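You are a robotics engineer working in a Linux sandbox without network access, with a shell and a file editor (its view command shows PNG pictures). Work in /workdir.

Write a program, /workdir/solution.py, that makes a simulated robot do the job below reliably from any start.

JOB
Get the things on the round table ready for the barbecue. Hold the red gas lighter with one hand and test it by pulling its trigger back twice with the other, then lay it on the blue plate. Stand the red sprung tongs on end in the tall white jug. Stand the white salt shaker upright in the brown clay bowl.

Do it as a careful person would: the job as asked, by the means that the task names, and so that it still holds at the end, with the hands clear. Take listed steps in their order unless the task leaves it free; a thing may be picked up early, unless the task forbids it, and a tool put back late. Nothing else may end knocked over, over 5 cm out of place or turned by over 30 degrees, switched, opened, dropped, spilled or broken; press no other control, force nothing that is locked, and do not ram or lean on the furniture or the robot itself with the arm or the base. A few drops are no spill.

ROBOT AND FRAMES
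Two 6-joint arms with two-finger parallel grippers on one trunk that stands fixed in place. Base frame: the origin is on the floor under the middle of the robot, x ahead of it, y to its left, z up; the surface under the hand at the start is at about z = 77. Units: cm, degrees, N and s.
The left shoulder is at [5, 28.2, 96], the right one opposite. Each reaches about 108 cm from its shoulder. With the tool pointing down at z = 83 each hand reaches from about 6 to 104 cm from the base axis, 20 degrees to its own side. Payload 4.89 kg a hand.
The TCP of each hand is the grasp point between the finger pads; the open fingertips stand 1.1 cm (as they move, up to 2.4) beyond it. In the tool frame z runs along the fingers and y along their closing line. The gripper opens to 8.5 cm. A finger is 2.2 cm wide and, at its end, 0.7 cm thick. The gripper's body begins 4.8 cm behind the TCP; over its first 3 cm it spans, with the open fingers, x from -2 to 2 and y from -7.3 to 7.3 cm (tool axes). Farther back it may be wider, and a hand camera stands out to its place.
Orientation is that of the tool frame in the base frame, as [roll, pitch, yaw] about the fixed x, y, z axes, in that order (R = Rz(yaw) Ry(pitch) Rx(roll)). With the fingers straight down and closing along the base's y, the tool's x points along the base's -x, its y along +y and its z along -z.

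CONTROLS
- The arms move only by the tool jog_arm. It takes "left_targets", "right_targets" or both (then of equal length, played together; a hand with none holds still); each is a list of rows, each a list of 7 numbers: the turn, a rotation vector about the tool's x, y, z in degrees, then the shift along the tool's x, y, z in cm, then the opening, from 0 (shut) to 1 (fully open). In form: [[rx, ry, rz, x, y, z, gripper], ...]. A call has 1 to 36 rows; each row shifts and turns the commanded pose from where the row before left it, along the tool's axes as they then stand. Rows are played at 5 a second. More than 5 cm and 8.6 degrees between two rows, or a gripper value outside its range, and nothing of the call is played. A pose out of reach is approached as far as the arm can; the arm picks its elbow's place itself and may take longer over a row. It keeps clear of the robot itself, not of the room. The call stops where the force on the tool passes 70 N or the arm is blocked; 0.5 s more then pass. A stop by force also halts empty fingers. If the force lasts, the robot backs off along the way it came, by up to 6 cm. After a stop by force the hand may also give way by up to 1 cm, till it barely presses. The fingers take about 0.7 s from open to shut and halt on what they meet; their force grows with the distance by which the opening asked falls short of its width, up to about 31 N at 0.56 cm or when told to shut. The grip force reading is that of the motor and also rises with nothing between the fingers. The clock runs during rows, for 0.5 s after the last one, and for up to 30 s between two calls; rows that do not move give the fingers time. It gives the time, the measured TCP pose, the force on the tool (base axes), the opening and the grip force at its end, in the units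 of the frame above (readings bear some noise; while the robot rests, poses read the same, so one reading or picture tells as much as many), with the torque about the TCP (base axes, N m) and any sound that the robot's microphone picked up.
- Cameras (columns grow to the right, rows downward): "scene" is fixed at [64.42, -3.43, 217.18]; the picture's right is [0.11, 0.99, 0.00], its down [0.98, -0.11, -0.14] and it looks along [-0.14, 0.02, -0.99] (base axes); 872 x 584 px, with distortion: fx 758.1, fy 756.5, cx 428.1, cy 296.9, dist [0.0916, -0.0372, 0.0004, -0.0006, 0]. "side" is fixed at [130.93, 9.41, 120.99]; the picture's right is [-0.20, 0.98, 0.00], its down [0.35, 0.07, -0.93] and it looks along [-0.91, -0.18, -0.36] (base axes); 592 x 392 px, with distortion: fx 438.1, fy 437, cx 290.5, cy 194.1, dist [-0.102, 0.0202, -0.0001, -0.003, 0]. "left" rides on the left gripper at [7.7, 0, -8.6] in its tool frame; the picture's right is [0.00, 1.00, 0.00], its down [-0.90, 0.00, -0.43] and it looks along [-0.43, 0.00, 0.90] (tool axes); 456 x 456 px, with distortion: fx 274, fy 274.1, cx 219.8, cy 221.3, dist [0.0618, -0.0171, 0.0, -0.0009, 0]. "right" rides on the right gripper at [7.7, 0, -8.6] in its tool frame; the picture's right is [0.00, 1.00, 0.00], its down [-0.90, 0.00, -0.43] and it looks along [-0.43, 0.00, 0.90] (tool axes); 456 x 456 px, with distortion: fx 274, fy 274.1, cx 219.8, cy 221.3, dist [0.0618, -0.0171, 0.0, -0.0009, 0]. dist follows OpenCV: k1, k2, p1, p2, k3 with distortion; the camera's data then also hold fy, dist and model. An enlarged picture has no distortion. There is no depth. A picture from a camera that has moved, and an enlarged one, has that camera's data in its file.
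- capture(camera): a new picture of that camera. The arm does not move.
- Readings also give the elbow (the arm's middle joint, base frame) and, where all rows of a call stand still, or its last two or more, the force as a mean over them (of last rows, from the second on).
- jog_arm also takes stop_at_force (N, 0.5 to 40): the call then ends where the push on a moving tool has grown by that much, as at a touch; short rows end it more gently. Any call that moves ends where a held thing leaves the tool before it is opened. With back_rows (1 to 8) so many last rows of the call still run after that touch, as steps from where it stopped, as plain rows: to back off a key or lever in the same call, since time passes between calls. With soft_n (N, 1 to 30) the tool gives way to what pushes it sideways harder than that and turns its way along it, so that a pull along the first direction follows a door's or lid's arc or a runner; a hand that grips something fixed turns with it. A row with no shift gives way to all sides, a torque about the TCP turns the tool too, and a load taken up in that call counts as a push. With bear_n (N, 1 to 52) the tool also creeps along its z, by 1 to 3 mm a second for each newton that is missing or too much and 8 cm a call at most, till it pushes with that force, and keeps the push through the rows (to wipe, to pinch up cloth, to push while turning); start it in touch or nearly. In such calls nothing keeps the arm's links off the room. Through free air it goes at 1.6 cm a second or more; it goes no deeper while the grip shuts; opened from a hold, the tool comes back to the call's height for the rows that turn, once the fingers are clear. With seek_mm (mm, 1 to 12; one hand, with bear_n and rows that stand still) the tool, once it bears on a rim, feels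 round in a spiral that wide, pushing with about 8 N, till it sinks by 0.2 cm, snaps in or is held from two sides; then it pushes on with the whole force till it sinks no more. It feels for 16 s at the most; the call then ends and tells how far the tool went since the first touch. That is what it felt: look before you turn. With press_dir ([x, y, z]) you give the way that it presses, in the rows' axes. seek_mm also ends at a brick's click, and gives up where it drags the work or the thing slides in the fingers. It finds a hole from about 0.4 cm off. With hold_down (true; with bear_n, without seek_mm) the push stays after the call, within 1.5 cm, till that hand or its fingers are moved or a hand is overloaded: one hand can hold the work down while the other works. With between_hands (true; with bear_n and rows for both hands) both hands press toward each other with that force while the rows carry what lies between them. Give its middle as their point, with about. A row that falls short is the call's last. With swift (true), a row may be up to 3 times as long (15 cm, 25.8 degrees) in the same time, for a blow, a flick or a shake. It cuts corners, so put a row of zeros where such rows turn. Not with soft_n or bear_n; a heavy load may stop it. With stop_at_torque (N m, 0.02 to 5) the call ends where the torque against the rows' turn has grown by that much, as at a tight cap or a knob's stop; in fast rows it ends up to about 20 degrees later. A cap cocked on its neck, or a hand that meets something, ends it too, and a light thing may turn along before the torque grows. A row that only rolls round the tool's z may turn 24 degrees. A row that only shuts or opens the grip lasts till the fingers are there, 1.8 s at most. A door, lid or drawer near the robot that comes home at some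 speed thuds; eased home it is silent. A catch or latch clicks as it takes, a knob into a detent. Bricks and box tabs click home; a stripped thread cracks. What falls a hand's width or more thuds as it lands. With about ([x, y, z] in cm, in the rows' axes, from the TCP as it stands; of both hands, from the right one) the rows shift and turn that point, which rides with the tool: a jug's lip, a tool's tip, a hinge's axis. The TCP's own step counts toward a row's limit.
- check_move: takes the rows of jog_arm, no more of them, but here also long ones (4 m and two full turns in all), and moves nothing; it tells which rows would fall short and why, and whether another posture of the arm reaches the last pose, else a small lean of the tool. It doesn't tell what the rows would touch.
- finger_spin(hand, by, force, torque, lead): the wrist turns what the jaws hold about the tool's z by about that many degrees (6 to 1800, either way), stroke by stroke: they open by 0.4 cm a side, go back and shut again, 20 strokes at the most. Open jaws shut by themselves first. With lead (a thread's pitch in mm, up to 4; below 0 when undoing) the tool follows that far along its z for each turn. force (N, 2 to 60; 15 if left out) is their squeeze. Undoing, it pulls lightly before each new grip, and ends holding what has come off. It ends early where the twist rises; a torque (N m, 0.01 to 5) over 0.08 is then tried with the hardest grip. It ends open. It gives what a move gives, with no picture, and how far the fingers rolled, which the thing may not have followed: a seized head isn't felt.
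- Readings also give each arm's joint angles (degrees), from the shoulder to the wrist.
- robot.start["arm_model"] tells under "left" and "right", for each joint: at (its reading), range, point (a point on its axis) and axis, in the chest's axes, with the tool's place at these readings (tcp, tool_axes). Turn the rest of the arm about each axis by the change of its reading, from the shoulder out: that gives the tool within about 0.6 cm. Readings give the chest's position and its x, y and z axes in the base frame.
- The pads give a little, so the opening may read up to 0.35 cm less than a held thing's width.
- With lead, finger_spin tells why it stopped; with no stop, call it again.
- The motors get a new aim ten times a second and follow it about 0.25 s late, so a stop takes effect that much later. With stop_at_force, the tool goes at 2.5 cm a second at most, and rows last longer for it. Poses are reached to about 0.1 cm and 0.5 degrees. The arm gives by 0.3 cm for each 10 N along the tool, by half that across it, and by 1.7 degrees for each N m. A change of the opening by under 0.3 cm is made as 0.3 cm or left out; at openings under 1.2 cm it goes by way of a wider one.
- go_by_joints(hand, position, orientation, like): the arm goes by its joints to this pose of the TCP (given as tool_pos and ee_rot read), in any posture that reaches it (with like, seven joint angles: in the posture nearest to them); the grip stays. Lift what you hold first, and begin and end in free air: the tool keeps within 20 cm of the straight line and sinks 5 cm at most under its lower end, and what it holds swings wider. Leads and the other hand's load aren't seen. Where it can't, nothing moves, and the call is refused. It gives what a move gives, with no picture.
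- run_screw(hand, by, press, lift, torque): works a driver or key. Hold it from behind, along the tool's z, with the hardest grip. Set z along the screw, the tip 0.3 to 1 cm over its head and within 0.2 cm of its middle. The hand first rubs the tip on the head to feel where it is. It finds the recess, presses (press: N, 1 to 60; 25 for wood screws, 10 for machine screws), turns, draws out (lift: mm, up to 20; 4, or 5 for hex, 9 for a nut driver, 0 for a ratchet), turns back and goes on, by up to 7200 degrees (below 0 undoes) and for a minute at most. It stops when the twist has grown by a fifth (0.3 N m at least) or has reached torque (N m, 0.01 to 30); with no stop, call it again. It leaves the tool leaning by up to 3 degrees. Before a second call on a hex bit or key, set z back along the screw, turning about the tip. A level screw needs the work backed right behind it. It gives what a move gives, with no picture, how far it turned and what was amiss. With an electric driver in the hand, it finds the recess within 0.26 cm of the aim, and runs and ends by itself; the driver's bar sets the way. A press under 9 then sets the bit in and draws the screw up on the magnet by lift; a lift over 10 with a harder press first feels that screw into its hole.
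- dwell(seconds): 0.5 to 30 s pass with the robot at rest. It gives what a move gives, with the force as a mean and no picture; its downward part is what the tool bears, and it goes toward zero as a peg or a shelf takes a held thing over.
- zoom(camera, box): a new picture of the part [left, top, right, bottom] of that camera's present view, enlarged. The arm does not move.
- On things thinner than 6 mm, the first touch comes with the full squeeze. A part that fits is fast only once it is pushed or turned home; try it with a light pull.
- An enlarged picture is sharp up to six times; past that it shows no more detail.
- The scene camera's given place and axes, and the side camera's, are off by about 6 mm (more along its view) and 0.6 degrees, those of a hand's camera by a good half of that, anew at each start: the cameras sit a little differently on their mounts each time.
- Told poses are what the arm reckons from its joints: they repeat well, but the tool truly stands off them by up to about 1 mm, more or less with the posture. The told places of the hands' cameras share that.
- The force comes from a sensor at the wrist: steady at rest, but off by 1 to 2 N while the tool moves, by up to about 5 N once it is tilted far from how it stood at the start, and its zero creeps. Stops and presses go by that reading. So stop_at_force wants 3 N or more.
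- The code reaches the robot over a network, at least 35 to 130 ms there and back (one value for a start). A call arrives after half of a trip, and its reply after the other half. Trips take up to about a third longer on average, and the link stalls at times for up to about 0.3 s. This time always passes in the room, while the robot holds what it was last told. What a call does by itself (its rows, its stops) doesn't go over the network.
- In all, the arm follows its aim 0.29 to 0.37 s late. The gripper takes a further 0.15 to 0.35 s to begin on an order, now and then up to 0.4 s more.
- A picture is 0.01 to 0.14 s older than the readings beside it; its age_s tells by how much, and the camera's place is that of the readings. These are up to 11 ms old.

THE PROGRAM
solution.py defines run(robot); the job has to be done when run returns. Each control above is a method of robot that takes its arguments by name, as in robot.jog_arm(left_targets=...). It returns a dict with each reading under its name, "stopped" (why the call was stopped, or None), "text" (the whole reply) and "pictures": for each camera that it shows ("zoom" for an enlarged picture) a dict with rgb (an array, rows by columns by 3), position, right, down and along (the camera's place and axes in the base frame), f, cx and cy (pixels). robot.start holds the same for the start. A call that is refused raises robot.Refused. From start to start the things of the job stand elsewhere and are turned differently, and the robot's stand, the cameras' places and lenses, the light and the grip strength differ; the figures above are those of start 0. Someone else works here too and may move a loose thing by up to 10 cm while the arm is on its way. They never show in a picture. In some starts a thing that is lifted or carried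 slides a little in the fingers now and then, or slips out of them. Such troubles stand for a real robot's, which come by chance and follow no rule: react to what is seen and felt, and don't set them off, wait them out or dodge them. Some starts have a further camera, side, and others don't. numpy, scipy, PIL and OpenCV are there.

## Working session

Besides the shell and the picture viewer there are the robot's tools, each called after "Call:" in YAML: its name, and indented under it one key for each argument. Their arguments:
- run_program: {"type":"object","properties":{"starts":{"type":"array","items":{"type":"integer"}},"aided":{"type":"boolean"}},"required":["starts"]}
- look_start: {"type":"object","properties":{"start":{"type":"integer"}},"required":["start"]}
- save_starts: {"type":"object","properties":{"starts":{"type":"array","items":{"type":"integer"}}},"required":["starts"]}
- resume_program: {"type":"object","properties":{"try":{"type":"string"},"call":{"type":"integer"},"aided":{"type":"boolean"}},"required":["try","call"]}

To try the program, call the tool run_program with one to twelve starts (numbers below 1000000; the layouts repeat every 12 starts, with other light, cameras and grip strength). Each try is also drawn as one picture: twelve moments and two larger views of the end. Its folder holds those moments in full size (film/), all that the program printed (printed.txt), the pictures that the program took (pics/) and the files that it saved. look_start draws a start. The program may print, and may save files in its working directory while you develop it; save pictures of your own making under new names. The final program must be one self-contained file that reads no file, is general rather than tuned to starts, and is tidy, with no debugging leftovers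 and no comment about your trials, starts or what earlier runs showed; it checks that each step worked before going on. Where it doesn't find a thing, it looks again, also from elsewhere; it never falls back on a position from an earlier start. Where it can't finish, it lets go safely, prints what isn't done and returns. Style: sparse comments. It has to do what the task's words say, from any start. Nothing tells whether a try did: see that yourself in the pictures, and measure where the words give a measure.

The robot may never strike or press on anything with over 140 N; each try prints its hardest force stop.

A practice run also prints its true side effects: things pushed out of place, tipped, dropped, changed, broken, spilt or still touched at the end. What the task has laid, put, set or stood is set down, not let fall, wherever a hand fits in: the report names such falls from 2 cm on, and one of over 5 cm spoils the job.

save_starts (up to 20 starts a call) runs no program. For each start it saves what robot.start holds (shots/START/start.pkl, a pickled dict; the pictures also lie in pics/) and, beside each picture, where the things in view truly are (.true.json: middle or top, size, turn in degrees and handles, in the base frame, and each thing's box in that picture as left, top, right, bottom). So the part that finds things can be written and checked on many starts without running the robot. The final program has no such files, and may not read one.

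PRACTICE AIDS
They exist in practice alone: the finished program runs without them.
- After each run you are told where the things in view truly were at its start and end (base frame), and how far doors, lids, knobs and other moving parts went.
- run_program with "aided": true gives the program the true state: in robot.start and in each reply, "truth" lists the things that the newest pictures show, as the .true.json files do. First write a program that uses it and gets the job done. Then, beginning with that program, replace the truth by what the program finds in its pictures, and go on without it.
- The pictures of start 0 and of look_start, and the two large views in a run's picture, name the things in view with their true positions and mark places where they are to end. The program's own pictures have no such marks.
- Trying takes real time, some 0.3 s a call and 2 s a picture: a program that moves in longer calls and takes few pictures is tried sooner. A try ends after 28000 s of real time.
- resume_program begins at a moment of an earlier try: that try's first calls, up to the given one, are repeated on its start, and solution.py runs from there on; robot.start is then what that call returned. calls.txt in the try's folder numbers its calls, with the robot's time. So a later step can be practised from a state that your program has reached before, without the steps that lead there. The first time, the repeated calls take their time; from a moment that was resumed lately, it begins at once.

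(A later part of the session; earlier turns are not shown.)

```bash
cd /workdir && cat src/eyes.py && cat dev/build.py dev/spy.py dev/d_survey.py
```

```text
# ---------------------------------------------------------------- looking

SURE = {"plate": 0.25, "bowl": 0.35, "jug": 0.35, "lighter": 0.65, "tongs": 0.5, "salt": 0.25, "pepper": 0.25}
MIDDLE = {"plate": (0, 0, 2), "bowl": (0, 0, 6), "jug": (0, 0, 16), "lighter": (0, 0, 2), "tongs": (11, 0, 1.5),
          "salt": (0, 0, 5)}
SIGHT = shift(7.7, 0, -8.6) @ turn("y", -20)


class Eyes(Body):
    """Keeps track of where the things are."""

    def __init__(self, robot):
        super().__init__(robot)
        self.mounts = dict.fromkeys(HANDS, (0.5, np.zeros(3)))
        self.table = np.array([80.0, 0.0])
        self.clutter = np.array([(*self.table, TABLE + JUG_HEIGHT, 70)])

    def view(self, camera):
        picture, offset = self.robot.capture(camera=camera)["pictures"][camera], 0.0
        if camera in HANDS:
            tool = self.pose(camera)
            if self.mounts[camera][0] < 0.85 and self.opening(camera) > FULL_OPEN - 0.1:
                self.mounts[camera] = max(self.mounts[camera], mount_error(View(picture), tool), key=lambda m: m[0])
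            offset = tool[:3, :3] @ self.mounts[camera][1]
        return View(picture, np.vstack([self.spheres(hand, load=False) for hand in HANDS]), offset)

    def make_room(self, hand):
        if OTHER[hand] not in self.loads:
            self.park(OTHER[hand])

    def vantages(self, hand, target, tilt, distance, bearings=None, skip=(), other=None):
        """Tool poses from which the camera sees the target, the best first; `tilt` is from straight down."""
        arm, room = self.arms[hand], self.gauge(hand, other=other)
        here, posts = arm.joints(self.pose(hand)), self.posts(skip)
        other = self.spheres(OTHER[hand], load=False)
        if bearings is None:
            bearings = [(bearing(target - arm.base) + off, abs(off) / 100) for off in (0, -35, 35, -70, 70)]
        options = []
        for (yaw, cost), more, far, ahead in itertools.product(bearings, (0, -12, 12, 24), (1, 1.25, 1.6), (False, True)):
            eye = shift(*target) @ turn("z", yaw) @ pointing(tilt + more, ahead) @ shift(z=-distance * far)
            q = arm.joints(eye @ inverse(SIGHT))
            if q is not None:
                travel = 0 if here is None else abs(q - here).max() / 400
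                options.append((cost + abs(more) / 30 + 2 * (far - 1) + travel, len(options), eye))
        chosen = []
        for _, _, eye in sorted(options):
            line = np.array(chain(eye[:3, 3], target + 7 * -eye[:3, 2], 1.5, 12))
            if all(np.linalg.norm(eye[:3, 3] - place) > 14 for place in chosen) and room(eye @ inverse(SIGHT)) > 2 \
                    and post_gap(line, posts) > 0 and sphere_gap(line[:-1], other) > 0:
                chosen.append(eye[:3, 3])
                yield eye @ inverse(SIGHT)

    def views_of(self, hand, target, tilt, distance, count, **options):
        """Views of the target from up to so many sides, taken one by one."""
        for T in itertools.islice(self.vantages(hand, target, tilt, distance, **options), count + 2):
            path = self.route(hand, T)
            if path is not None:
                self.follow(hand, path)
                yield self.view(hand)
                count -= 1
                if not count:
                    return

    def overviews(self):
        """Views that together cover the table, taken one by one."""
        free = [hand for hand in HANDS if hand not in self.loads]
        for hand in free:
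            self.park(hand)
        yield self.view("scene")
        for hand in free:
            for x, y, tilt in ((-15, 22, 15), (18, 24, 40), (20, -8, 35)):
                self.make_room(hand)
                aim = np.array([*self.table + (x, -y * self.arms[hand].mirror[1]), TABLE])
                yield from self.views_of(hand, aim, tilt, 52, 1, skip=list(self.things))

    def spot(self, view, name, centre, reach):
        """Score and pose of the thing in a view; the pose is None unless it is sure."""
        if name in RADIUS:
            score, T = find_rim(view, name, centre, reach)
        elif name in RED_PARTS:
            score, T = find_red(view, name, centre, reach, np.eye(4))
            if T is not None and "plate" in self.things and within(T[:3, 3], self.things["plate"][:3, 3], 8):
                score, T = fit_lying(view, name, shift(z=PLATE_FLOOR) @ T)
        else:
            vessels = [(self.things[n][:3, 3], RADIUS[n] + 1) for n in RADIUS if n in self.things]
            found = [(score, T) for score, T, kind in find_shakers(view, centre, reach)
                     if kind == name and not any(within(T[:3, 3], *vessel) for vessel in vessels)]
            score, T = max(found, key=lambda f: f[0], default=(0.0, None))
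        if score < SURE[name] or not within(T[:3, 3], self.table, RADIUS["table"] + 3):
            return score, None
        return score, with_handle([view], T) if name == "jug" else T

    def survey(self):
        """Find the table and all that is on it."""
        views = []
        for hand in HANDS:
            self.view(hand)
            self.park(hand)
        for view in self.overviews():
            views.append(view)
            if len(views) == 1:
                self.table = find_rim(view, "table", self.table, 45)[1][:2, 3]
        for name in SURE:
            found = [self.spot(view, name, self.table, RADIUS["table"]) for view in views]
            found = [(score * (1 if i else 0.7), T) for i, (score, T) in enumerate(found) if T is not None]

            def support(candidate):
                return candidate[0] + sum(score for score, T in found if apart(T, candidate[1])[0] < 3.5)
            if found:
                self.things[name] = max(found, key=support)[1]
        if "jug" in self.things:
            self.things["jug"] = with_handle(views, self.things["jug"])
        self.clutter = find_clutter(views, self.table, self.posts())

    def nearest_hands(self, name):
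        return sorted((hand for hand in HANDS if hand not in self.loads),
                      key=lambda hand: np.linalg.norm(self.things[name][:3, 3] - self.arms[hand].base))

    def close_look(self, name, hand=None):
        middle = apply(self.things[name], MIDDLE[name])
        hand = hand or self.nearest_hands(name)[0]
        self.make_room(hand)
        for view in self.views_of(hand, middle, 33 if name == "salt" else 12, 28 if name == "jug" else 35, 2, skip=[name]):
            T = self.spot(view, name, middle, 13)[1]
            if T is not None:
                if name == "jug" and apart(T, self.things[name])[0] < 2.5:
                    T[:3, :3] = self.things[name][:3, :3]
                self.things[name] = T
                return True
        return False

    def locate(self, name, hand=None):
        """Fix a thing's pose by a close look, searching the table if it isn't where it was."""
        if name in self.things and self.close_look(name, hand):
            return
        self.things.pop(name, None)
        for view in self.overviews():
            T = self.spot(view, name, self.table, RADIUS["table"])[1]
            if T is not None:
                self.things[name] = T
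                if self.close_look(name):
                    return
                del self.things[name]
        raise Setback(f"the {name} is nowhere to be seen")
import sys
parts=['geom','body','view','eyes','job']
code=''.join(open(f'/workdir/src/{p}.py').read() for p in parts if __import__('os').path.exists(f'/workdir/src/{p}.py'))
if len(sys.argv)>1: code+=open('/workdir/dev/spy.py').read()+open(f'/workdir/dev/{sys.argv[1]}.py').read()
compile(code,'solution.py','exec');open('/workdir/solution.py','w').write(code);print(code.count('\n'),'lines')


import pickle as _pk, time as _tm
_NAMES={'gas lighter':'lighter','tongs':'tongs','salt shaker':'salt','pepper shaker':'pepper','enamel plate':'plate','clay bowl':'bowl','jug':'jug'}
_logf=open('log.txt','w')
def log(*a):
    print(*[np.round(x,2) if isinstance(x,(np.ndarray,float,np.floating)) else x for x in a],file=_logf,flush=True)
def _true_pose(t):
    n=_NAMES[t['name']];T=on_table(*t['centre'][:2],t['yaw'])
    return T@shift({'lighter':-4.75,'tongs':-11.4,'jug':-2.15}.get(n,0),-1.55*(n=='tongs'))
class Spy:
    def __init__(s,robot):
        s.r=robot;s.start=robot.start;s.Refused=robot.Refused;s.truth={};s.n=0;s.body=None;s.note(robot.start,'start')
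    def note(s,r,what):
        for t in r.get('truth') or []:
            if 'centre' in t:
                n=t['name'];old=s.truth.get(n)
                held={l[0]:(h,l[1]) for h,l in s.body.loads.items()} if s.body else {}
                if old and _NAMES.get(n) not in held and n!='lighter trigger' and np.linalg.norm(np.subtract(old['centre'],t['centre']))>0.3:
                    log('   ** MOVED',n,old['centre'],old['yaw'],'->',t['centre'],t['yaw'],t['tilt'],'call',s.n,what)
                s.truth[n]=t
                if _NAMES.get(n) in held and 'left_tool_pos' in r:
                    h,g=held[_NAMES[n]]
                    T=shift(*r[h+'_tool_pos']);T[:3,:3]=Rotation.from_euler('xyz',r[h+'_ee_rot'],degrees=True).as_matrix();O=T@inverse(g)
                    log('   held',n,apply(inverse(O),t['centre']),'tilt',t['tilt'],'believed',np.degrees(np.arccos(np.clip(O[2,2],-1,1))).round(),'z',t['foot_top_z'],'open',r[h+'_opening'],r[h+'_gripper_force'],'t',r['time_s'],'call',s.n)
        if r.get('heard'): log('   heard',r['heard'],'call',s.n,s.truth.get('lighter trigger',{}).get('now'))
        if r.get('stopped'): log('   stopped:',r['stopped'][:70],'call',s.n)
    def __getattr__(s,k):
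        f=getattr(s.r,k)
        def g(**kw):
            r=f(**kw);s.n+=1;s.note(r,k)
            if k in('capture','zoom'):
                c=dict(list(r['pictures'].values())[0]);c['png']=cv2.imencode('.png',c.pop('rgb'))[1]
                b=s.body;rec=dict(kind=k,camera=kw['camera'],pic=c,truth={n:dict(t) for n,t in s.truth.items()},seen=[t['name'] for t in r.get('truth') or []],call=s.n,
                    now={a:v for a,v in b.now.items() if a not in('pictures','truth','text')},loads=dict(b.loads),things=dict(b.things),mounts=dict(b.mounts),clutter=b.clutter,table=b.table)
                with open('data.pkl','ab') as fh: _pk.dump(rec,fh)
            return r
        return g
    def errors(s,names=None):
        o=[]
        for n,t in s.truth.items():
            m=_NAMES.get(n)
            if m and (names is None or m in names):
                if m not in s.body.things: o.append(f'{m} MISSING');continue
                D=inverse(_true_pose(t))@s.body.things[m];o.append(f'{m} {D[0,3]:.1f} {D[1,3]:.1f}'+(f' {heading(D):.0f}' if m in('lighter','tongs','jug') else ''))
        return ' | '.join(o)
def _trace(cls,name,after=None):
    f=getattr(cls,name)
    def g(self,*a,**k):
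        args=[x for x in a if isinstance(x,(str,int,float))];t0=_tm.process_time()
        try: r=f(self,*a,**k)
        except Setback as e: log(name,args,'SETBACK',e,'call',self.robot.n);raise
        log(name,args,after(self,a,r) if after else '','call',self.robot.n,'t',self.now['time_s'],'cpu',round(_tm.process_time()-t0,1));return r
    setattr(cls,name,g)
_trace(Eyes,'survey',lambda s,a,r:(s.table,s.mounts,s.robot.errors()))
_trace(Eyes,'spot',lambda s,a,r:(round(float(r[0]),2),None if r[1] is None else r[1][:2,3].round(1)))
_trace(Eyes,'locate',lambda s,a,r:s.robot.errors([a[0]]))
def run(robot):
    spy=Spy(robot);e=Eyes(spy);spy.body=e;e.survey()
    for n in ('salt',):
        try: e.locate(n)
        except Setback: pass
    print(spy.errors())
```

```bash
cd /workdir && cat src/view.py
```

```text
# ---------------------------------------------------------------- pictures

BALL = np.array([p / np.linalg.norm(p) for p in np.array(list(itertools.product((-1, -0.4, 0.4, 1), repeat=3)))
                 if abs(p).max() == 1])


def ramp(values, low, high):
    return np.clip((values - low) / (high - low), 0, 1)


def blur(image, sigma):
    return cv2.GaussianBlur(image, (0, 0), sigma)


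def match(image, kernel):
    return cv2.filter2D(image, -1, np.float32(kernel), borderType=cv2.BORDER_CONSTANT)


def grid(centre, half, step, z):
    """Points of a level square; rows run along y and columns along x."""
    ticks = np.arange(-round(half / step), round(half / step) + 1) * step
    x, y = np.meshgrid(centre[0] + ticks, centre[1] + ticks)
    return np.dstack([x, y, np.full_like(x, z)])


def within(points, centre, reach):
    return np.hypot(points[..., 0] - centre[0], points[..., 1] - centre[1]) <= reach


def peaks(score, spacing, count):
    score = score.copy()
    for _ in range(count):
        i = np.unravel_index(score.argmax(), score.shape)
        yield score[i], i
        cv2.circle(score, i[::-1], int(spacing), 0, -1)


def climb(score, start, steps, rounds=4):
    """Pattern search for the best parameters, halving the steps in each round."""
    x, steps = np.array(start, float), np.array(steps, float)
    best, unit = score(x), np.eye(len(x))
    moves = [*unit, *-unit] + [a * u + b * v for u, v in itertools.combinations(unit, 2) for a in (-1, 1) for b in (-1, 1)]
    for _ in range(rounds):
        for _ in range(30):
            last = best
            for move in moves:
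                value = score(x + move * steps)
                if value > best:
                    best, x = value, x + move * steps
            if best == last:
                break
        steps = steps / 2
    return best, x


class View:
    """An undistorted picture with its colour maps; `clear` is 0 where the robot may be in the way."""

    def __init__(self, picture, robot_spheres=(), offset=0.0):
        self.position, self.f = np.add(picture["position"], offset), picture["f"]
        K = np.array([[self.f, 0, picture["cx"]], [0, picture.get("fy") or self.f, picture["cy"]], [0, 0, 1]])
        axes = np.array([picture[key] for key in ("right", "down", "along")], float)
        self.matrix = K @ np.column_stack([axes, -axes @ self.position])
        rgb = np.asarray(picture["rgb"], np.float32)
        self.shape = rgb.shape[:2]
        self.clear = np.ones(self.shape, np.float32)
        if picture.get("dist") is not None:
            rgb, self.clear = (cv2.undistort(i, K, np.array(picture["dist"], float)) for i in (rgb, self.clear))
            self.clear = np.float32(self.clear > 0.99)
        for *centre, radius in robot_spheres:
            if (centre - self.position) @ axes[2] > radius + 0.5:
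                self.paint(self.clear, centre + 1.1 * radius * BALL, 0)
        r, g, b = cv2.split(rgb)
        self.white, self.green = rgb.min(axis=2), g
        self.grey = np.log(rgb.mean(axis=2) + 15)
        self.red = (r - g - 1.5 * np.maximum(g - b - 0.05 * r, 0)) / np.minimum(18 + 1.5 * g, 50)
        self.tints = {
            "table": ramp(r - g, 2, 8) * ramp(g, 90, 60),
            "plate": ramp((b - r) / (b + 30), 0.08, 0.25),
            "bowl": ramp(r - b, 28, 42) * ramp(g - b, 2, 8) * ramp((r - g) / (abs(r - b) + 1), 0.45, 0.6),
            "jug": ramp(self.white, 40, 80) * ramp((g - r) / (g + 30), -0.06, -0.01) * ramp(g - b, -20, -10),
            "wood": ramp((g - b) / (g + 20), 0.15, 0.3),
        }

    def pixels(self, points):
        p = np.asarray(points) @ self.matrix[:, :3].T + self.matrix[:, 3]
        return np.where(p[..., 2:] > 0.5, p[..., :2] / np.maximum(p[..., 2:], 0.5), -1e4)

    def paint(self, image, points, value, origin=(0, 0)):
        """Fill the outline of a convex body."""
        uv = self.pixels(points)
        uv = uv[abs(uv).max(axis=1) < 5000]
        if len(uv) > 2:
            cv2.fillConvexPoly(image, cv2.convexHull(np.int32((uv - origin) * 16)), value, cv2.LINE_AA, 4)

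    def sample(self, image, points):
        uv = np.float32(self.pixels(points))
        return cv2.remap(image, uv.reshape(-1, *uv.shape[-2:]), None, cv2.INTER_LINEAR).reshape(uv.shape[:-1])

    def scale(self, point):
        """Pixels to a centimetre."""
        return self.f / np.linalg.norm(point - self.position)

    def tilt(self, points):
        """Angle between straight down and the line of sight."""
        sight = self.position - points
        return np.degrees(np.arccos(sight[..., 2] / np.linalg.norm(sight, axis=-1)))


def mount_error(view, tool):
    """How far a hand's camera sits off its told place, judged by the grey edges of the fully open pads."""
    rim = [(4.4, z, 1, 0) for z in np.linspace(-2.45, 0.9, 8)] + \
          [(4.95, z, -1, 0) for z in np.linspace(-2.45, -0.3, 8)] + \
          [(y, -2.65, 0, 1) for y in np.linspace(4.5, 4.85, 8)]
    rim = np.array([(1.1, s * y, z, 0, s * dy, dz) for s in (-1, 1) for y, z, dy, dz in rim])

    def contrast(offsets, width):
        points = rim[:, :3] - np.reshape(offsets, (-1, 1, 3))
        inner, outer = (view.sample(view.grey, apply(tool, points + s * width * rim[:, 3:])) for s in (1, -1))
        edges = np.tanh(2 * (inner - outer)).reshape(len(points), 6, 8).mean(axis=2)
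        return np.sort(edges, axis=1) @ [2, 2, 1, 1, 1, 1] / 8

    coarse = np.array(list(itertools.product(np.linspace(-1.2, 1.2, 21), repeat=3)))
    return climb(lambda offset: contrast(offset, 0.06)[0], coarse[contrast(coarse, 0.12).argmax()], [0.08] * 3)


# ---------------------------------------------------------------- finding round things

def roundness(view, points, radius):
    """How far the edges about each point of a level grid run along a circle of this radius."""
    step = points[0, 1, 0] - points[0, 0, 0]
    clear = cv2.erode(view.sample(view.clear, points), np.ones((5, 5)))
    grey = blur(view.sample(view.grey, points), 1.0)
    slope = cv2.Sobel(grey, -1, 1, 0) + 1j * cv2.Sobel(grey, -1, 0, 1)
    edges = clear * slope ** 2 / (abs(slope) ** 2 + 0.3 ** 2)
    offsets = grid((0, 0), radius + 4 * step, step, 0) @ (1, 1j, 0)
    circle = np.exp(-0.5 * ((abs(offsets) - radius) / (1.1 * step)) ** 2)
    circle /= circle.sum()
    along = circle * np.exp(2j * np.angle(offsets))
    agreement = match(edges.real, along.real) + match(edges.imag, along.imag)
    return np.maximum(agreement, 0) / np.maximum(match(clear, circle), 0.6)


def find_rim(view, name, centre, reach):
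    """Score and pose of the table, plate, bowl or jug: a level circle filled with its tint."""
    radius = RADIUS[name]
    step = max(radius / 50, 0.15)
    points = grid(centre, reach + radius + 1, step, TABLE + HEIGHT[name])
    clear = view.sample(view.clear, points)
    inside = abs(abs(grid((0, 0), radius, step, 0) @ (1, 1j, 0)) / radius - 0.83) < 0.14
    inside = inside / inside.sum()
    filled = match(view.sample(view.tints[name], points) * clear, inside) / np.maximum(match(clear, inside), 0.6)
    score, i = next(peaks(roundness(view, points, radius) * filled * within(points, centre, reach), 0, 1))
    return score, on_table(*points[i][:2])


def with_handle(views, jug):
    """The jug's pose, turned to where a bright bar stands out from it."""
    bar = np.array([(x, y, JUG_HEIGHT - 2.3) for y in (0, -1.7, 1.7) for x in np.linspace(6, 8.6, 6)])
    poses = [on_table(*jug[:2, 3], yaw) for yaw in range(0, 360, 4)]
    points, score = np.array([apply(T, bar) for T in poses]), 0
    for view in views:
        middle, left, right = np.split(view.sample(view.grey, points), 3, axis=1)
        ridge = np.tanh(2 * (middle - np.maximum(left, right))) * ramp(view.sample(view.white, points)[:, :6], 50, 90)
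        score = score + np.maximum(ridge.mean(axis=1), 0) * view.sample(view.clear, points).min(axis=1)
    return poses[np.argmax(score)]


def find_shakers(view, centre, reach, floor=0.0):
    """Score, pose and name of all that looks like an upright shaker with a round metal cap."""
    points = grid(centre, reach + 2, 0.11, TABLE + floor + 6.9)
    top = cv2.dilate(roundness(view, points + (0, 0, 0.85), 0.72), np.ones((3, 3)))
    caps = np.sqrt(roundness(view, points, 1.55) * top) * within(points, centre, reach)
    for score, i in peaks(caps, 9, 25):
        T = shift(z=floor) @ on_table(*points[i][:2], bearing(view.position - points[i]))

        def shade(radius, height, angles=(-60, -30, 0, 30, 60), image=view.grey):
            spots = [apply(T @ turn("z", angle), (radius, 0, height)) for angle in angles]
            return view.sample(image, spots)

        cone = shade(1.2, 7.25)
        band = np.sort(np.tanh(3 * (cone - shade(1.6, 6.4))))[:4].mean() if view.tilt(points[i]) > 15 else 0.5
        sides = np.tanh([4 * abs(shade(1.35, z, (-90, 90)) - shade(2.15, z, (-90, 90))) for z in (2, 3.5, 5, 7)]).mean()
        metal = ramp(shade(0.4, 7.75, image=view.white).mean(), 30, 70) * ramp(shade(1.2, 7.25, image=view.red).mean(), 0.8, 0.4)
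        pale = np.median([shade(1.65, 5.3), shade(1.7, 4.4)]) - np.median(cone) > -0.75
        score *= np.sqrt(max(band, 0)) * (1 + sides) / 2 * metal * shade(1.6, 6.4, image=view.clear).mean()
        yield score, shift(*T[:3, 3]), "salt" if pale else "pepper"


def find_clutter(views, table, known):
    """Posts for whatever else stands on the table: unlike glare, it is bright from every side."""
    step = 0.5
    points = grid(table, RADIUS["table"], step, TABLE + 2)
    solid, wood = within(points, table, RADIUS["table"] - 5), np.zeros(points.shape[:2])
    for view in views:
        hidden = (view.sample(view.clear, points) < 0.99) | (view.tilt(points) > 65)
        bright = cv2.morphologyEx(np.uint8(view.sample(view.green, points) > 60), cv2.MORPH_CLOSE, np.ones((9, 9)))
        solid &= hidden | (bright > 0)
        wood = np.maximum(wood, view.sample(view.tints["wood"], points))
    for x, y, _, radius in known:
        solid &= ~within(points, (x, y), radius + 2)
    count, labels = cv2.connectedComponents(cv2.morphologyEx(np.uint8(solid), cv2.MORPH_OPEN, np.ones((7, 7))))
    posts = np.zeros((0, 4))
    for label in range(1, count):
        height = 6 if wood[labels == label].mean() > 0.5 else 12.5
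        spots = points[::3, ::3][labels[::3, ::3] == label]
        posts = np.vstack([posts, [(x, y, TABLE + height, 1.5) for x, y, _ in spots]])
    return posts


# ---------------------------------------------------------------- finding red things

def box(x, y, z):
    return list(itertools.product(x, y, z))


def disc(x, radius, z):
    return np.array([(x + px, py, pz) for px, py, *_ in ring(radius, 0, 0, 12) for pz in z])


def tongs_parts(spread):
    def arm(side, outline):
        return np.array([(x, side * np.interp(x, (-1.5, TONGS_LENGTH), (0.62, spread)) + t, 1.5 + s * z)
                         for x, z in outline for s in (-1, 1) for t in (-0.22, 0.22)])
    sleeve, paddle = [(0.4, 0.9), (14.4, 0.9)], [(19.4, 0.5), (21.8, 1.45), (23.4, 1.4), (TONGS_LENGTH, 0.5)]
    hinge = [disc(-1.55, 0.8, (2.4, 2.8)), disc(-1.55, 0.8, (0, 0.4)), disc(-2.85, 0.8, (1.15, 1.45))]
    return [arm(side, outline) for side in (-1, 1) for outline in (sleeve, paddle)] + hinge


RED_PARTS = {
    "lighter": [np.array(box((-4.5, 4.5), (-1.0, 1.0), (0.25, 1.95)) + box((-4.2, 4.2), (-1.3, 1.3), (0.25, 1.95))
                         + box((-4.2, 4.2), (-1.0, 1.0), (0, 2.2)))],
    "tongs": tongs_parts(3.45),
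    "shut tongs": tongs_parts(0.25),
}
BUTTON = disc(TRIGGER[0], 0.65, (2.2, TRIGGER[2] - 0.05))


class Outline:
    """Compares the red parts of a thing, at poses near T, with what is red in a view."""

    def __init__(self, view, model, T):
        self.view, self.model = view, model
        points = apply(T, np.vstack(RED_PARTS[model]))
        uv = view.pixels((points[:, None] + 4 * BALL[::5]).reshape(-1, 3))
        low = np.clip(uv.min(axis=0), 0, np.subtract(view.shape[::-1], 2)).astype(int)
        high = np.clip(uv.max(axis=0), low + 2, view.shape[::-1]).astype(int)
        self.origin, window = low, (slice(low[1], high[1]), slice(low[0], high[0]))
        self.red = ramp(view.red[window], 0.75, 1.25)
        self.weight = np.maximum(view.clear[window], self.red)
        self.evidence = (2 * self.red - 1) * self.weight

    def mask(self, T):
        mask = np.zeros(self.red.shape, np.uint8)
        for part in RED_PARTS[self.model]:
            self.view.paint(mask, apply(T, part), 255, self.origin)
        if self.model == "lighter" and apply(inverse(T), self.view.position)[2] > 2.2:
            self.view.paint(mask, apply(T, BUTTON), 0, self.origin)
        return mask / np.float32(255)

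    def gain(self, T):
        return float(np.vdot(self.mask(T), self.evidence))

    def overlap(self, T):
        """Shared area over joint area, in and closely round the outline."""
        mask = self.mask(T)
        size = 2 * int(np.clip(0.8 * self.view.scale(T[:3, 3]), 2, 15)) + 1
        around = cv2.dilate(mask, np.ones((size, size))) * self.weight
        joint = (np.maximum(mask, self.red) * around).sum()
        return float((np.minimum(mask, self.red) * around).sum() / max(joint, 0.4 * mask.sum(), 20))


def fit_red(views, model, pose_at, steps):
    """Overlap and pose of the best fit among the poses pose_at(*parameters), sought from zero on."""
    start = np.zeros(len(steps))
    outlines = [Outline(view, model, pose_at(*start)) for view in views]
    T = pose_at(*climb(lambda x: sum(outline.gain(pose_at(*x)) for outline in outlines), start, steps)[1])
    return min(outline.overlap(T) for outline in outlines), T


def fit_lying(view, model, T):
    middle = shift(*apply(T, np.vstack(RED_PARTS[model]).mean(axis=0)))
    return fit_red([view], model, lambda x, y, a: middle @ shift(x, y) @ turn("z", a) @ inverse(middle) @ T, (0.4, 0.4, 3))


def fit_held(views, model, T, tool):
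    """Overlap and pose of a held thing that may have slid or swivelled between the pads."""
    pads = tool @ shift(z=1.0)

    def fit(guess):
        return fit_red(views, model, lambda x, z, a: pads @ shift(x, 0, z) @ turn("y", guess + a) @ inverse(pads) @ T,
                       (0.4, 0.4, 4))
    return max(map(fit, range(-72, 73, 12)), key=lambda found: found[0] - apart(found[1], T)[1] / 2000)


def find_red(view, model, centre, reach, rest):
    """Overlap and pose of the lighter or the tongs near the centre; `rest` is how it lies on the table."""
    step = 0.3
    parts = [apply(rest, part) for part in RED_PARTS[model]]
    low, high = np.vstack(parts).min(axis=0), np.vstack(parts).max(axis=0)
    middle, half = (low + high) / 2, int((high - low)[0] / 2 / step) + 8
    points = grid(centre, reach + half * step, step, TABLE + middle[2] + 0.5)
    red = blur(ramp(view.sample(view.red, points), 0.6, 1.5), 1.0)
    best, angle = np.zeros(red.shape), np.zeros(red.shape)
    for yaw in range(0, 360, 5 if model == "tongs" else 10):
        mask = np.zeros((2 * half + 1,) * 2, np.float32)
        for part in parts:
            uv = apply(turn("z", yaw), part - middle)[:, :2] / step + half
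            cv2.fillConvexPoly(mask, cv2.convexHull(np.int32(uv * 16)), 1, cv2.LINE_8, 4)
        flank = cv2.dilate(mask, np.ones((11, 11))) - cv2.dilate(mask, np.ones((5, 5)))
        score = match(red, mask / mask.sum() - flank / flank.sum())
        angle[score > best] = yaw
        best = np.maximum(best, score)
    fits = [fit_lying(view, model, on_table(*points[i][:2], angle[i] + flip) @ shift(*-middle[:2]) @ rest)
            for score, i in peaks(best * within(points, centre, reach), 4 / step, 3) if score > 0.2
            for flip in (0, 180)]
    return max(fits, key=lambda fit: fit[0], default=(0.0, None))
```

```bash
cd /workdir && sed -n 1,400p dev/aided1.py; cat dev/vis.py dev/data.py; cat runs/009_start0/log.txt
```

```text
import sys; sys.path.insert(0,'/workdir/dev')
exec(open('/workdir/src/geom.py').read()); exec(open('/workdir/src/body.py').read())
import pickle
NAMES={'gas lighter':'lighter','tongs':'tongs','salt shaker':'salt','pepper shaker':'pepper','enamel plate':'plate','clay bowl':'bowl','jug':'jug'}
class Spy:
    def __init__(s,robot):
        s.r=robot;s.start=robot.start;s.Refused=robot.Refused;s.truth={};s.n=0;s.body=None;s.note(robot.start,'start')
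    def note(s,r,what):
        for t in r.get('truth') or []:
            if 'centre' in t:
                n=t['name'];old=s.truth.get(n)
                held=[l[0] for l in s.body.loads.values()] if getattr(s,'body',None) else []
                if old and n in NAMES and NAMES[n] not in held and np.linalg.norm(np.subtract(old['centre'],t['centre']))>0.25:
                    print('   ** MOVED',n,old['centre'],old['yaw'],'->',t['centre'],t['yaw'],t['tilt'],'call',s.n,what,r.get('left_tool_pos'),r.get('right_tool_pos'))
                s.truth[n]=t
                if n in NAMES and NAMES[n] in held and 'left_tool_pos' in r:
                    h=[h for h in s.body.loads if s.body.loads[h][0]==NAMES[n]][0]
                    T=shift(*r[h+'_tool_pos']);T[:3,:3]=Rotation.from_euler('xyz',r[h+'_ee_rot'],degrees=True).as_matrix()
                    print('   in hand',n,apply(inverse(T),t['centre']).round(2),'tilt',t['tilt'],'z',t['foot_top_z'],'open',r[h+'_opening'],r[h+'_gripper_force'],'F',r[h+'_force'],'t',r['time_s'],'call',s.n)
        if r.get('heard'): print('   heard',r['heard'],'call',s.n)
        if r.get('stopped'): print('   stopped:',r['stopped'][:110])
    def __getattr__(s,k):
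        f=getattr(s.r,k)
        def g(**kw):
            r=f(**kw);s.n+=1;s.note(r,k)
            if k in('capture','zoom'):
                c=dict(list(r['pictures'].values())[0]);c['png']=cv2.imencode('.png',c.pop('rgb'))[1]
                b=s.body;rec=dict(kind=k,camera=kw['camera'],pic=c,truth={n:dict(t) for n,t in s.truth.items()},seen=[t['name'] for t in r.get('truth') or []],call=s.n,
                    now={a:v for a,v in b.now.items() if a not in('pictures','truth','text')},loads=dict(b.loads),tag=getattr(b,'tag',''))
                with open('data.pkl','ab') as fh: pickle.dump(rec,fh)
            return r
        return g
def true_pose(t):
    n=NAMES[t['name']];T=on_table(*t['centre'][:2],t['yaw'])
    return T@shift({'lighter':-4.75,'tongs':-11.4,'jug':-2.15}.get(n,0),-1.55*(n=='tongs'))
BACK=9
def low_grasp(x,lean,ahead): return shift(x,0,0.3+1.1*np.sin(np.radians(lean)))@pointing(lean,ahead)@shift(z=-2.4)
GRASPS={'lighter':[(abs(l-30)/40,low_grasp(-0.6,l,False),5.2) for l in (30,20,10,0)],
 'tongs':[(abs(l-25)/40,low_grasp(7,l,a),5.8) for l in (5,15,25,35,45) for a in (False,True)],
 'salt':[(l/60,turn('z',y)@shift(z=5.2)@pointing(l,a)@shift(z=-0.8),6.5) for l in (0,15,30,40,47,54) for a in (False,True) for y in range(0,360,10)]}
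RISE={'lighter':4,'tongs':18,'salt':8}
class Job(Body):
    def refresh(s):
        for n,t in s.robot.truth.items():
            if n in NAMES and (t['tilt']<12 or n!='tongs'): s.things[NAMES[n]]=true_pose(t)
    def look(s,hand,P,d=28):
        room=s.gauge(hand);az=np.degrees(np.arctan2(*(P-s.arms[hand].base)[1::-1]))
        c=[(l/20+abs(a)/60,shift(*P)@turn('z',az+a)@pointing(l)@shift(z=-d)) for l in (0,15,30,45,60) for a in (0,-30,30)]
        T=max(c,key=lambda e:min(room(e[1]),AMPLE)-e[0]/3)[1]
        s.go(hand,T);s.robot.capture(camera=hand);s.refresh()
    def goals(s,name):
        if name=='lighter': return [shift(*s.things['plate'][:2,3],TABLE+1.4)@turn('z',y)@shift(-4.5) for y in range(0,360,15)]
        if name=='tongs': return [shift(*s.things['jug'][:2,3],TABLE+JUG_FLOOR)@turn('z',y)@shift(1.1)@turn('y',82)@shift(-TONGS_LENGTH,0,-1.5) for y in range(0,360,10)]
        return [shift(*s.things['bowl'][:2,3],TABLE+0.5)@turn('z',y) for y in range(0,360,10)]
    def best_goal(s,hand,name,grasp,opening,q0):
        room=s.gauge(hand,opening,skip=(name,),load=False,other=s.spheres(OTHER[hand],s.rest_pose(OTHER[hand])));best=(-np.inf,None)
        for G in s.goals(name):
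            T=G@grasp;m=min(AMPLE,room(T))
            if m<=best[0]: continue
            m=min(m,room(shift(z=RISE[name])@T),room(T@shift(z=-6)))-abs(s.arms[hand].joints(T)-q0)[3:].sum()/300
            if m>best[0]: best=(m,T)
        return best
    def plan(s,name):
        picks=[]
        for hand in HANDS:
            other=s.spheres(OTHER[hand],s.rest_pose(OTHER[hand]))
            room=s.gauge(hand,GRASPS[name][0][2],skip=(name,),other=other)
            for cost,g,o in GRASPS[name]:
                T=s.things[name]@g;m=min(AMPLE,room(T))
                if m>0: picks.append((min(m,room(T@shift(z=-BACK)),room(T@shift(z=-BACK/2))),cost+np.linalg.norm(T[:2,3]-s.arms[hand].base[:2])/200,hand,g,o))
        picks.sort(key=lambda p:p[1]-p[0]);best=(-np.inf,)
        for m,cost,hand,g,o in picks[:60]:
            if m-cost<=best[0]: break
            v,T=s.best_goal(hand,name,g,o,s.arms[hand].joints(s.things[name]@g))
            if min(m,v)-cost>best[0]: best=(min(m,v)-cost,hand,g,o,m,v)
        print('plan',name,best[1],'lean',np.degrees(np.arccos(-best[2][2,2])).round(),'margins',np.round(best[4:],2),s.arms[best[1]].joints(s.things[name]@best[2]).round())
        return best[1:4]
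    def pick(s,name):
        for attempt in range(4):
            hand,g,o=s.plan(name);s.park(OTHER[hand])
            s.look(hand,apply(s.things[name],{'tongs':(11,0,1.5),'lighter':(0,0,2),'salt':(0,0,5)}[name]))
            hand,g,o=s.plan(name);s.park(OTHER[hand]);s.grip(hand,o);T=s.things[name]@g
            s.go(hand,T@shift(z=-BACK));s.robot.capture(camera=hand);s.refresh()
            if apart(T,s.things[name]@g)[0]>0.5: continue
            s.slide(hand,T@shift(z=-4.5));s.robot.capture(camera=hand);s.refresh()
            if apart(T,s.things[name]@g)[0]>0.5: s.slide(hand,T@shift(z=-BACK));continue
            s.feel(hand,T,5,0.4);s.grip(hand,0);print('width',s.opening(hand))
            s.loads[hand]=(name,inverse(s.things[name])@s.pose(hand));s.grip(hand,0);s.robot.capture(camera=hand)
            s.slide(hand,s.within_reach(hand,shift(z=4)@s.pose(hand)),1.5)
            return hand,o
    def place(s,hand,name,o):
        for i in range(3):
            s.refresh();g=s.loads[hand][1]
            v,T=s.best_goal(hand,name,g,o,s.arms[hand].joints(s.pose(hand)));print('goal',round(v,2),s.arms[hand].joints(T).round())
            before=s.goals(name)[0];s.go(hand,shift(z=RISE[name])@T);s.robot.capture(camera=hand);s.robot.capture(camera='scene');s.refresh()
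            if apart(before,s.goals(name)[0])[0]<.3:break
        s.slide(hand,shift(z=2)@T,1.5)
        hit=s.feel(hand,shift(z=-2.5)@T,3.5,.2);print('touch',hit,'at',round(s.pose(hand)[2,3]-T[2,3],2))
        s.robot.capture(camera=hand)
        del s.loads[hand];s.grip(hand,o);T=s.pose(hand)
        s.slide(hand,T@shift(z=-7),1.5);s.robot.capture(camera=hand);s.refresh()
        s.things.pop(name,None)
        if name=='tongs': s.things['tongs']=T@inverse(g)
        s.slide(hand,s.within_reach(hand,shift(z=6)@s.pose(hand)))
        s.look(hand,(T@inverse(g))[:3,3],26 if name!='tongs' else 16)
        s.park(hand)
    def test(s,hand):
        g=s.loads[hand][1];poker=OTHER[hand];s.grip(poker,0)
        def poke(lean): return shift(*TRIGGER)@shift(0.35)@pointing(-lean,True)@shift(-1.1,0,-2.4)
        holder=moved(g,hand_spheres(2.6))
        lean=next(l for l in range(10,70,5) if sphere_gap(moved(shift(z=-.5)@poke(l),hand_spheres(0))[FINGER_SPHERES:],holder)>1.5);P=poke(lean)
        best=(-np.inf,);room=s.gauge(hand);side=90*s.arms[hand].mirror[1]
        for x,y,z,yaw in itertools.product((42,52,62),(0,-10,10),(86,92,100),(0,-25,25)):
            L=shift(x,y,z)@turn('z',side+yaw);cost=(z-86)/15+abs(yaw)/100+np.hypot(*(L-s.pose(hand))[:2,3])/60
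            m=min(AMPLE,room(L@g))
            if m-cost<=best[0]: continue
            r2=s.gauge(poker,other=np.vstack(s.arms[hand].spheres(s.arms[hand].joints(L@g))))
            m=min(m,r2(L@P),r2(L@shift(z=8)@P))
            if m-cost>best[0]: best=(m-cost,L,m)
        L=best[1];print('station',L[:3,3],heading(L).round(),'lean',lean,best[2])
        s.go(hand,L@g);L=s.pose(hand)@inverse(g)
        s.go(poker,L@shift(z=9)@P@shift(z=-3));s.robot.capture(camera=poker);s.robot.capture(camera=hand)
        print('trigger',apply(inverse(L),s.robot.truth['lighter trigger']['centre']).round(2))
        s.slide(poker,L@shift(z=3)@P);s.robot.capture(camera=poker)
        for i in range(2):
            s.slide(poker,L@shift(z=1)@P,1)
            hit=s.feel(poker,L@shift(z=-1.5)@P,5.5,.1)
            print('press',hit,apply(inverse(L),apply(s.pose(poker)@inverse(P),(0,0,0))).round(2),s.now.get('heard'),s.now[poker+'_force'],s.robot.truth['lighter trigger']['now'])
        s.slide(poker,L@shift(z=9)@P@shift(z=-3));s.park(poker);s.grip(poker,FULL_OPEN)
def run(robot):
    spy=Spy(robot);j=Job(spy);spy.body=j;j.refresh()
    for h in HANDS:j.park(h)
    spy.capture(camera='scene');j.refresh()
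    if 'jug' not in j.things: j.look('left',np.array([90,10,90.]))
    for name in ('lighter','tongs','salt'):
        for k in range(3):
            try:
                if name=='tongs':
                    h=min(HANDS,key=lambda h:np.linalg.norm(j.things['jug'][:3,3]-j.arms[h].base));j.look(h,j.things['jug'][:3,3]+(0,0,16),22)
                if name=='salt': j.look(j.plan(name)[0],j.things['bowl'][:3,3]+(0,0,6),26)
                hand,o=j.pick(name)
                if name=='lighter': j.test(hand)
                j.place(hand,name,o);break
            except Setback as e:
                print('SETBACK',e)
                if j.loads: return
                for h in HANDS:j.slide(h,j.within_reach(h,shift(z=5)@j.pose(h)))
                for h in HANDS:j.park(h)
                spy.capture(camera='scene');j.refresh();t=spy.truth[[k for k in NAMES if NAMES[k]==name][0]];print(t)
                if t['tilt']>12: break
    spy.capture(camera='scene')
    for n in ('gas lighter','tongs','salt shaker'): print('END',spy.truth[n])
import sys;sys.path.insert(0,'/workdir/dev')
from data import *
for f in ('body','view'): exec(open(f'/workdir/src/{f}.py').read())
np.set_printoptions(linewidth=200,suppress=True,precision=2)
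class Fake:
    def __init__(s,n): s.start=pickle.load(open(f'/workdir/shots/{n%20}/start.pkl','rb'))
_b={}
def body(n):
    if n not in _b: _b[n]=Body(Fake(n))
    return _b[n]
def view_of(r,n):
    b=body(n);b.now=r['now'];b.loads={}
    return View(pic(r),np.vstack([b.spheres(h) for h in HANDS]))
def show(ims,cols,out='/workdir/dev/a.png'):
    ims=[np.uint8(np.clip(i if i.ndim==3 else np.dstack([i]*3),0,255)) for i in ims]
    while len(ims)%cols: ims.append(ims[0]*0)
    cv2.imwrite(out,np.vstack([np.hstack(ims[i:i+cols]) for i in range(0,len(ims),cols)]))
_m={}
def mount(n,h):
    if (n,h) not in _m:
        b=body(n);st=b.robot.start;b.now=st;_m[n,h]=mount_error(View(st['pictures'][h],[]),b.pose(h))[1]
    return _m[n,h]
def view_of(r,n,cal=True):
    p=pic(r);h=r['camera'];o=mount(n,h) if h in HANDS and cal else None
    b=body(n);b.now=r['now'];b.loads={}
    if o is not None: p['position']=np.array(p['position'])+b.pose(h)[:3,:3]@o
    return View(p,np.vstack([b.spheres(h) for h in HANDS]))
def err(A,B):
    D=inverse(B)@A;return np.array([D[0,3],D[1,3],heading(D)])
import pickle,cv2,numpy as np,glob
def records(path):
    out=[]
    with open(path,'rb') as f:
        while True:
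            try: out.append(pickle.load(f))
            except EOFError: break
    return out
def pic(r):
    p=dict(r['pic']);p['rgb']=cv2.imdecode(p.pop('png'),1);return p
import sys;sys.path.insert(0,'/workdir/dev')
from lib0 import project,back
exec(open('/workdir/src/geom.py').read())
NAMES={'gas lighter':'lighter','tongs':'tongs','salt shaker':'salt','pepper shaker':'pepper','enamel plate':'plate','clay bowl':'bowl','jug':'jug'}
def true_pose(t):
    n=NAMES[t['name']];T=on_table(*t['centre'][:2],t['yaw'])
    return T@shift({'lighter':-4.75,'tongs':-11.4,'jug':-2.15}.get(n,0),-1.55*(n=='tongs'))
def truths(r): return {NAMES[n]:true_pose(t) for n,t in r['truth'].items() if n in NAMES}
   ** MOVED tea sachet [85.7, 21.8, 80.1] 110.0 -> [89.0, 23.0, 80.1] 110.0 0 call 10 jog_arm
   ** MOVED tea sachet [89.0, 23.0, 80.1] 110.0 -> [92.3, 24.2, 80.1] 110.0 0 call 10 jog_arm
   ** MOVED tea sachet [92.3, 24.2, 80.1] 110.0 -> [85.7, 21.8, 80.1] 110.0 0 call 11 capture
   ** MOVED tea sachet [85.7, 21.8, 80.1] 110.0 -> [89.0, 23.0, 80.1] 110.0 0 call 11 capture
   ** MOVED tea sachet [89.0, 23.0, 80.1] 110.0 -> [92.3, 24.2, 80.1] 110.0 0 call 11 capture
   ** MOVED tea sachet [92.3, 24.2, 80.1] 110.0 -> [85.7, 21.8, 80.1] 110.0 0 call 15 jog_arm
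   ** MOVED tea sachet [85.7, 21.8, 80.1] 110.0 -> [89.0, 23.0, 80.1] 110.0 0 call 15 jog_arm
   ** MOVED tea sachet [89.0, 23.0, 80.1] 110.0 -> [92.3, 24.2, 80.1] 110.0 0 call 15 jog_arm
   ** MOVED tea sachet [92.3, 24.2, 80.1] 110.0 -> [85.7, 21.8, 80.1] 110.0 0 call 16 capture
   ** MOVED tea sachet [85.7, 21.8, 80.1] 110.0 -> [89.0, 23.0, 80.1] 110.0 0 call 16 capture
   ** MOVED tea sachet [89.0, 23.0, 80.1] 110.0 -> [92.3, 24.2, 80.1] 110.0 0 call 16 capture
   ** MOVED tea sachet [92.3, 24.2, 80.1] 110.0 -> [85.7, 21.8, 80.1] 110.0 0 call 17 jog_arm
   ** MOVED tea sachet [85.7, 21.8, 80.1] 110.0 -> [89.0, 23.0, 80.1] 110.0 0 call 17 jog_arm
   ** MOVED tea sachet [89.0, 23.0, 80.1] 110.0 -> [92.3, 24.2, 80.1] 110.0 0 call 17 jog_arm
   ** MOVED tea sachet [92.3, 24.2, 80.1] 110.0 -> [85.7, 21.8, 80.1] 110.0 0 call 18 capture
   ** MOVED tea sachet [85.7, 21.8, 80.1] 110.0 -> [89.0, 23.0, 80.1] 110.0 0 call 18 capture
   ** MOVED tea sachet [89.0, 23.0, 80.1] 110.0 -> [92.3, 24.2, 80.1] 110.0 0 call 18 capture
spot ['plate', 55.0] (0.86, array([ 52.2, -26.9])) call 18 t 25.8 cpu 0.4
spot ['plate', 55.0] (0.78, array([ 52.2, -28.9])) call 18 t 25.8 cpu 0.4
spot ['plate', 55.0] (0.0, None) call 18 t 25.8 cpu 0.4
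spot ['plate', 55.0] (0.0, None) call 18 t 25.8 cpu 0.4
spot ['plate', 55.0] (0.0, None) call 18 t 25.8 cpu 0.4
spot ['plate', 55.0] (0.0, None) call 18 t 25.8 cpu 0.4
spot ['plate', 55.0] (0.0, None) call 18 t 25.8 cpu 0.4
spot ['bowl', 55.0] (0.87, array([62.4,  8.8])) call 18 t 25.8 cpu 0.6
spot ['bowl', 55.0] (0.86, array([62.8,  6.5])) call 18 t 25.8 cpu 0.6
spot ['bowl', 55.0] (0.16, None) call 18 t 25.8 cpu 0.6
spot ['bowl', 55.0] (0.48, array([62.9,  7. ])) call 18 t 25.8 cpu 0.5
spot ['bowl', 55.0] (0.8, array([62.4,  6.5])) call 18 t 25.8 cpu 0.6
spot ['bowl', 55.0] (0.35, None) call 18 t 25.8 cpu 0.5
spot ['bowl', 55.0] (0.19, None) call 18 t 25.8 cpu 0.6
spot ['jug', 55.0] (0.72, array([53.3, 31.8])) call 18 t 25.8 cpu 0.5
spot ['jug', 55.0] (0.3, None) call 18 t 25.8 cpu 0.5
spot ['jug', 55.0] (0.26, None) call 18 t 25.8 cpu 0.6
spot ['jug', 55.0] (0.29, None) call 18 t 25.8 cpu 0.6
spot ['jug', 55.0] (0.67, array([53. , 29.9])) call 18 t 25.8 cpu 0.5
spot ['jug', 55.0] (0.29, None) call 18 t 25.8 cpu 0.5
spot ['jug', 55.0] (0.29, None) call 18 t 25.8 cpu 0.5
spot ['lighter', 55.0] (0.9, array([38.6, -3.6])) call 18 t 25.8 cpu 0.6
spot ['lighter', 55.0] (0.9, array([38.6, -5.5])) call 18 t 25.8 cpu 0.7
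spot ['lighter', 55.0] (0.0, None) call 18 t 25.8 cpu 0.5
spot ['lighter', 55.0] (0.0, None) call 18 t 25.8 cpu 0.5
spot ['lighter', 55.0] (0.94, array([39., -6.])) call 18 t 25.8 cpu 0.6
spot ['lighter', 55.0] (0.0, None) call 18 t 25.8 cpu 0.5
spot ['lighter', 55.0] (0.0, None) call 18 t 25.8 cpu 0.5
spot ['tongs', 55.0] (0.81, array([46.4, 20.6])) call 18 t 25.8 cpu 1.6
spot ['tongs', 55.0] (0.87, array([46.4, 18.8])) call 18 t 25.8 cpu 1.8
spot ['tongs', 55.0] (0.0, None) call 18 t 25.8 cpu 1.2
spot ['tongs', 55.0] (0.0, None) call 18 t 25.8 cpu 1.2
spot ['tongs', 55.0] (0.79, array([46.4, 18.4])) call 18 t 25.8 cpu 1.2
spot ['tongs', 55.0] (0.0, None) call 18 t 25.8 cpu 1.1
spot ['tongs', 55.0] (0.0, None) call 18 t 25.8 cpu 1.3
spot ['salt', 55.0] (0.46, array([ 81.3, -12.2])) call 18 t 25.8 cpu 0.8
spot ['salt', 55.0] (0.54, array([ 81.4, -14.1])) call 18 t 25.8 cpu 0.8
spot ['salt', 55.0] (0.66, array([ 81.5, -14. ])) call 18 t 25.8 cpu 0.9
spot ['salt', 55.0] (0.44, array([ 81.5, -13.7])) call 18 t 25.8 cpu 1.0
spot ['salt', 55.0] (0.18, None) call 18 t 25.8 cpu 0.9
spot ['salt', 55.0] (0.19, None) call 18 t 25.8 cpu 0.9
spot ['salt', 55.0] (0.61, array([ 81.6, -14.1])) call 18 t 25.8 cpu 0.8
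spot ['pepper', 55.0] (0.49, array([89.4,  7.7])) call 18 t 25.8 cpu 0.9
spot ['pepper', 55.0] (0.58, array([89.4,  5.9])) call 18 t 25.8 cpu 0.9
spot ['pepper', 55.0] (0.49, array([89.6,  6.2])) call 18 t 25.8 cpu 0.8
spot ['pepper', 55.0] (0.59, array([89.4,  6.1])) call 18 t 25.8 cpu 0.8
spot ['pepper', 55.0] (0.54, array([89.4,  6.5])) call 18 t 25.8 cpu 0.8
spot ['pepper', 55.0] (0.61, array([89.7,  5.9])) call 18 t 25.8 cpu 0.9
spot ['pepper', 55.0] (0.6, array([89.4,  5.9])) call 18 t 25.8 cpu 0.9
survey [] (array([73.4,  4.4]), {'right': (np.float64(0.8863914087414742), array([-0.04,  0.  ,  0.05])), 'left': (np.float64(0.8371181786060333), array([-0.19, -0.38,  0.04]))}, 'lighter -0.2 0.5 2 | plate 0.3 -0.2 | tongs 0.3 -0.1 -1 | salt 0.0 -0.3 | bowl -0.1 0.0 | jug 0.3 0.0 5 | pepper -0.0 -0.1') call 18 t 25.8 cpu 38.5
spot ['salt', 13] (0.73, array([ 81.6, -14. ])) call 21 t 62.5 cpu 0.1
locate ['salt'] salt -0.0 -0.2 call 21 t 62.5 cpu 0.3
```

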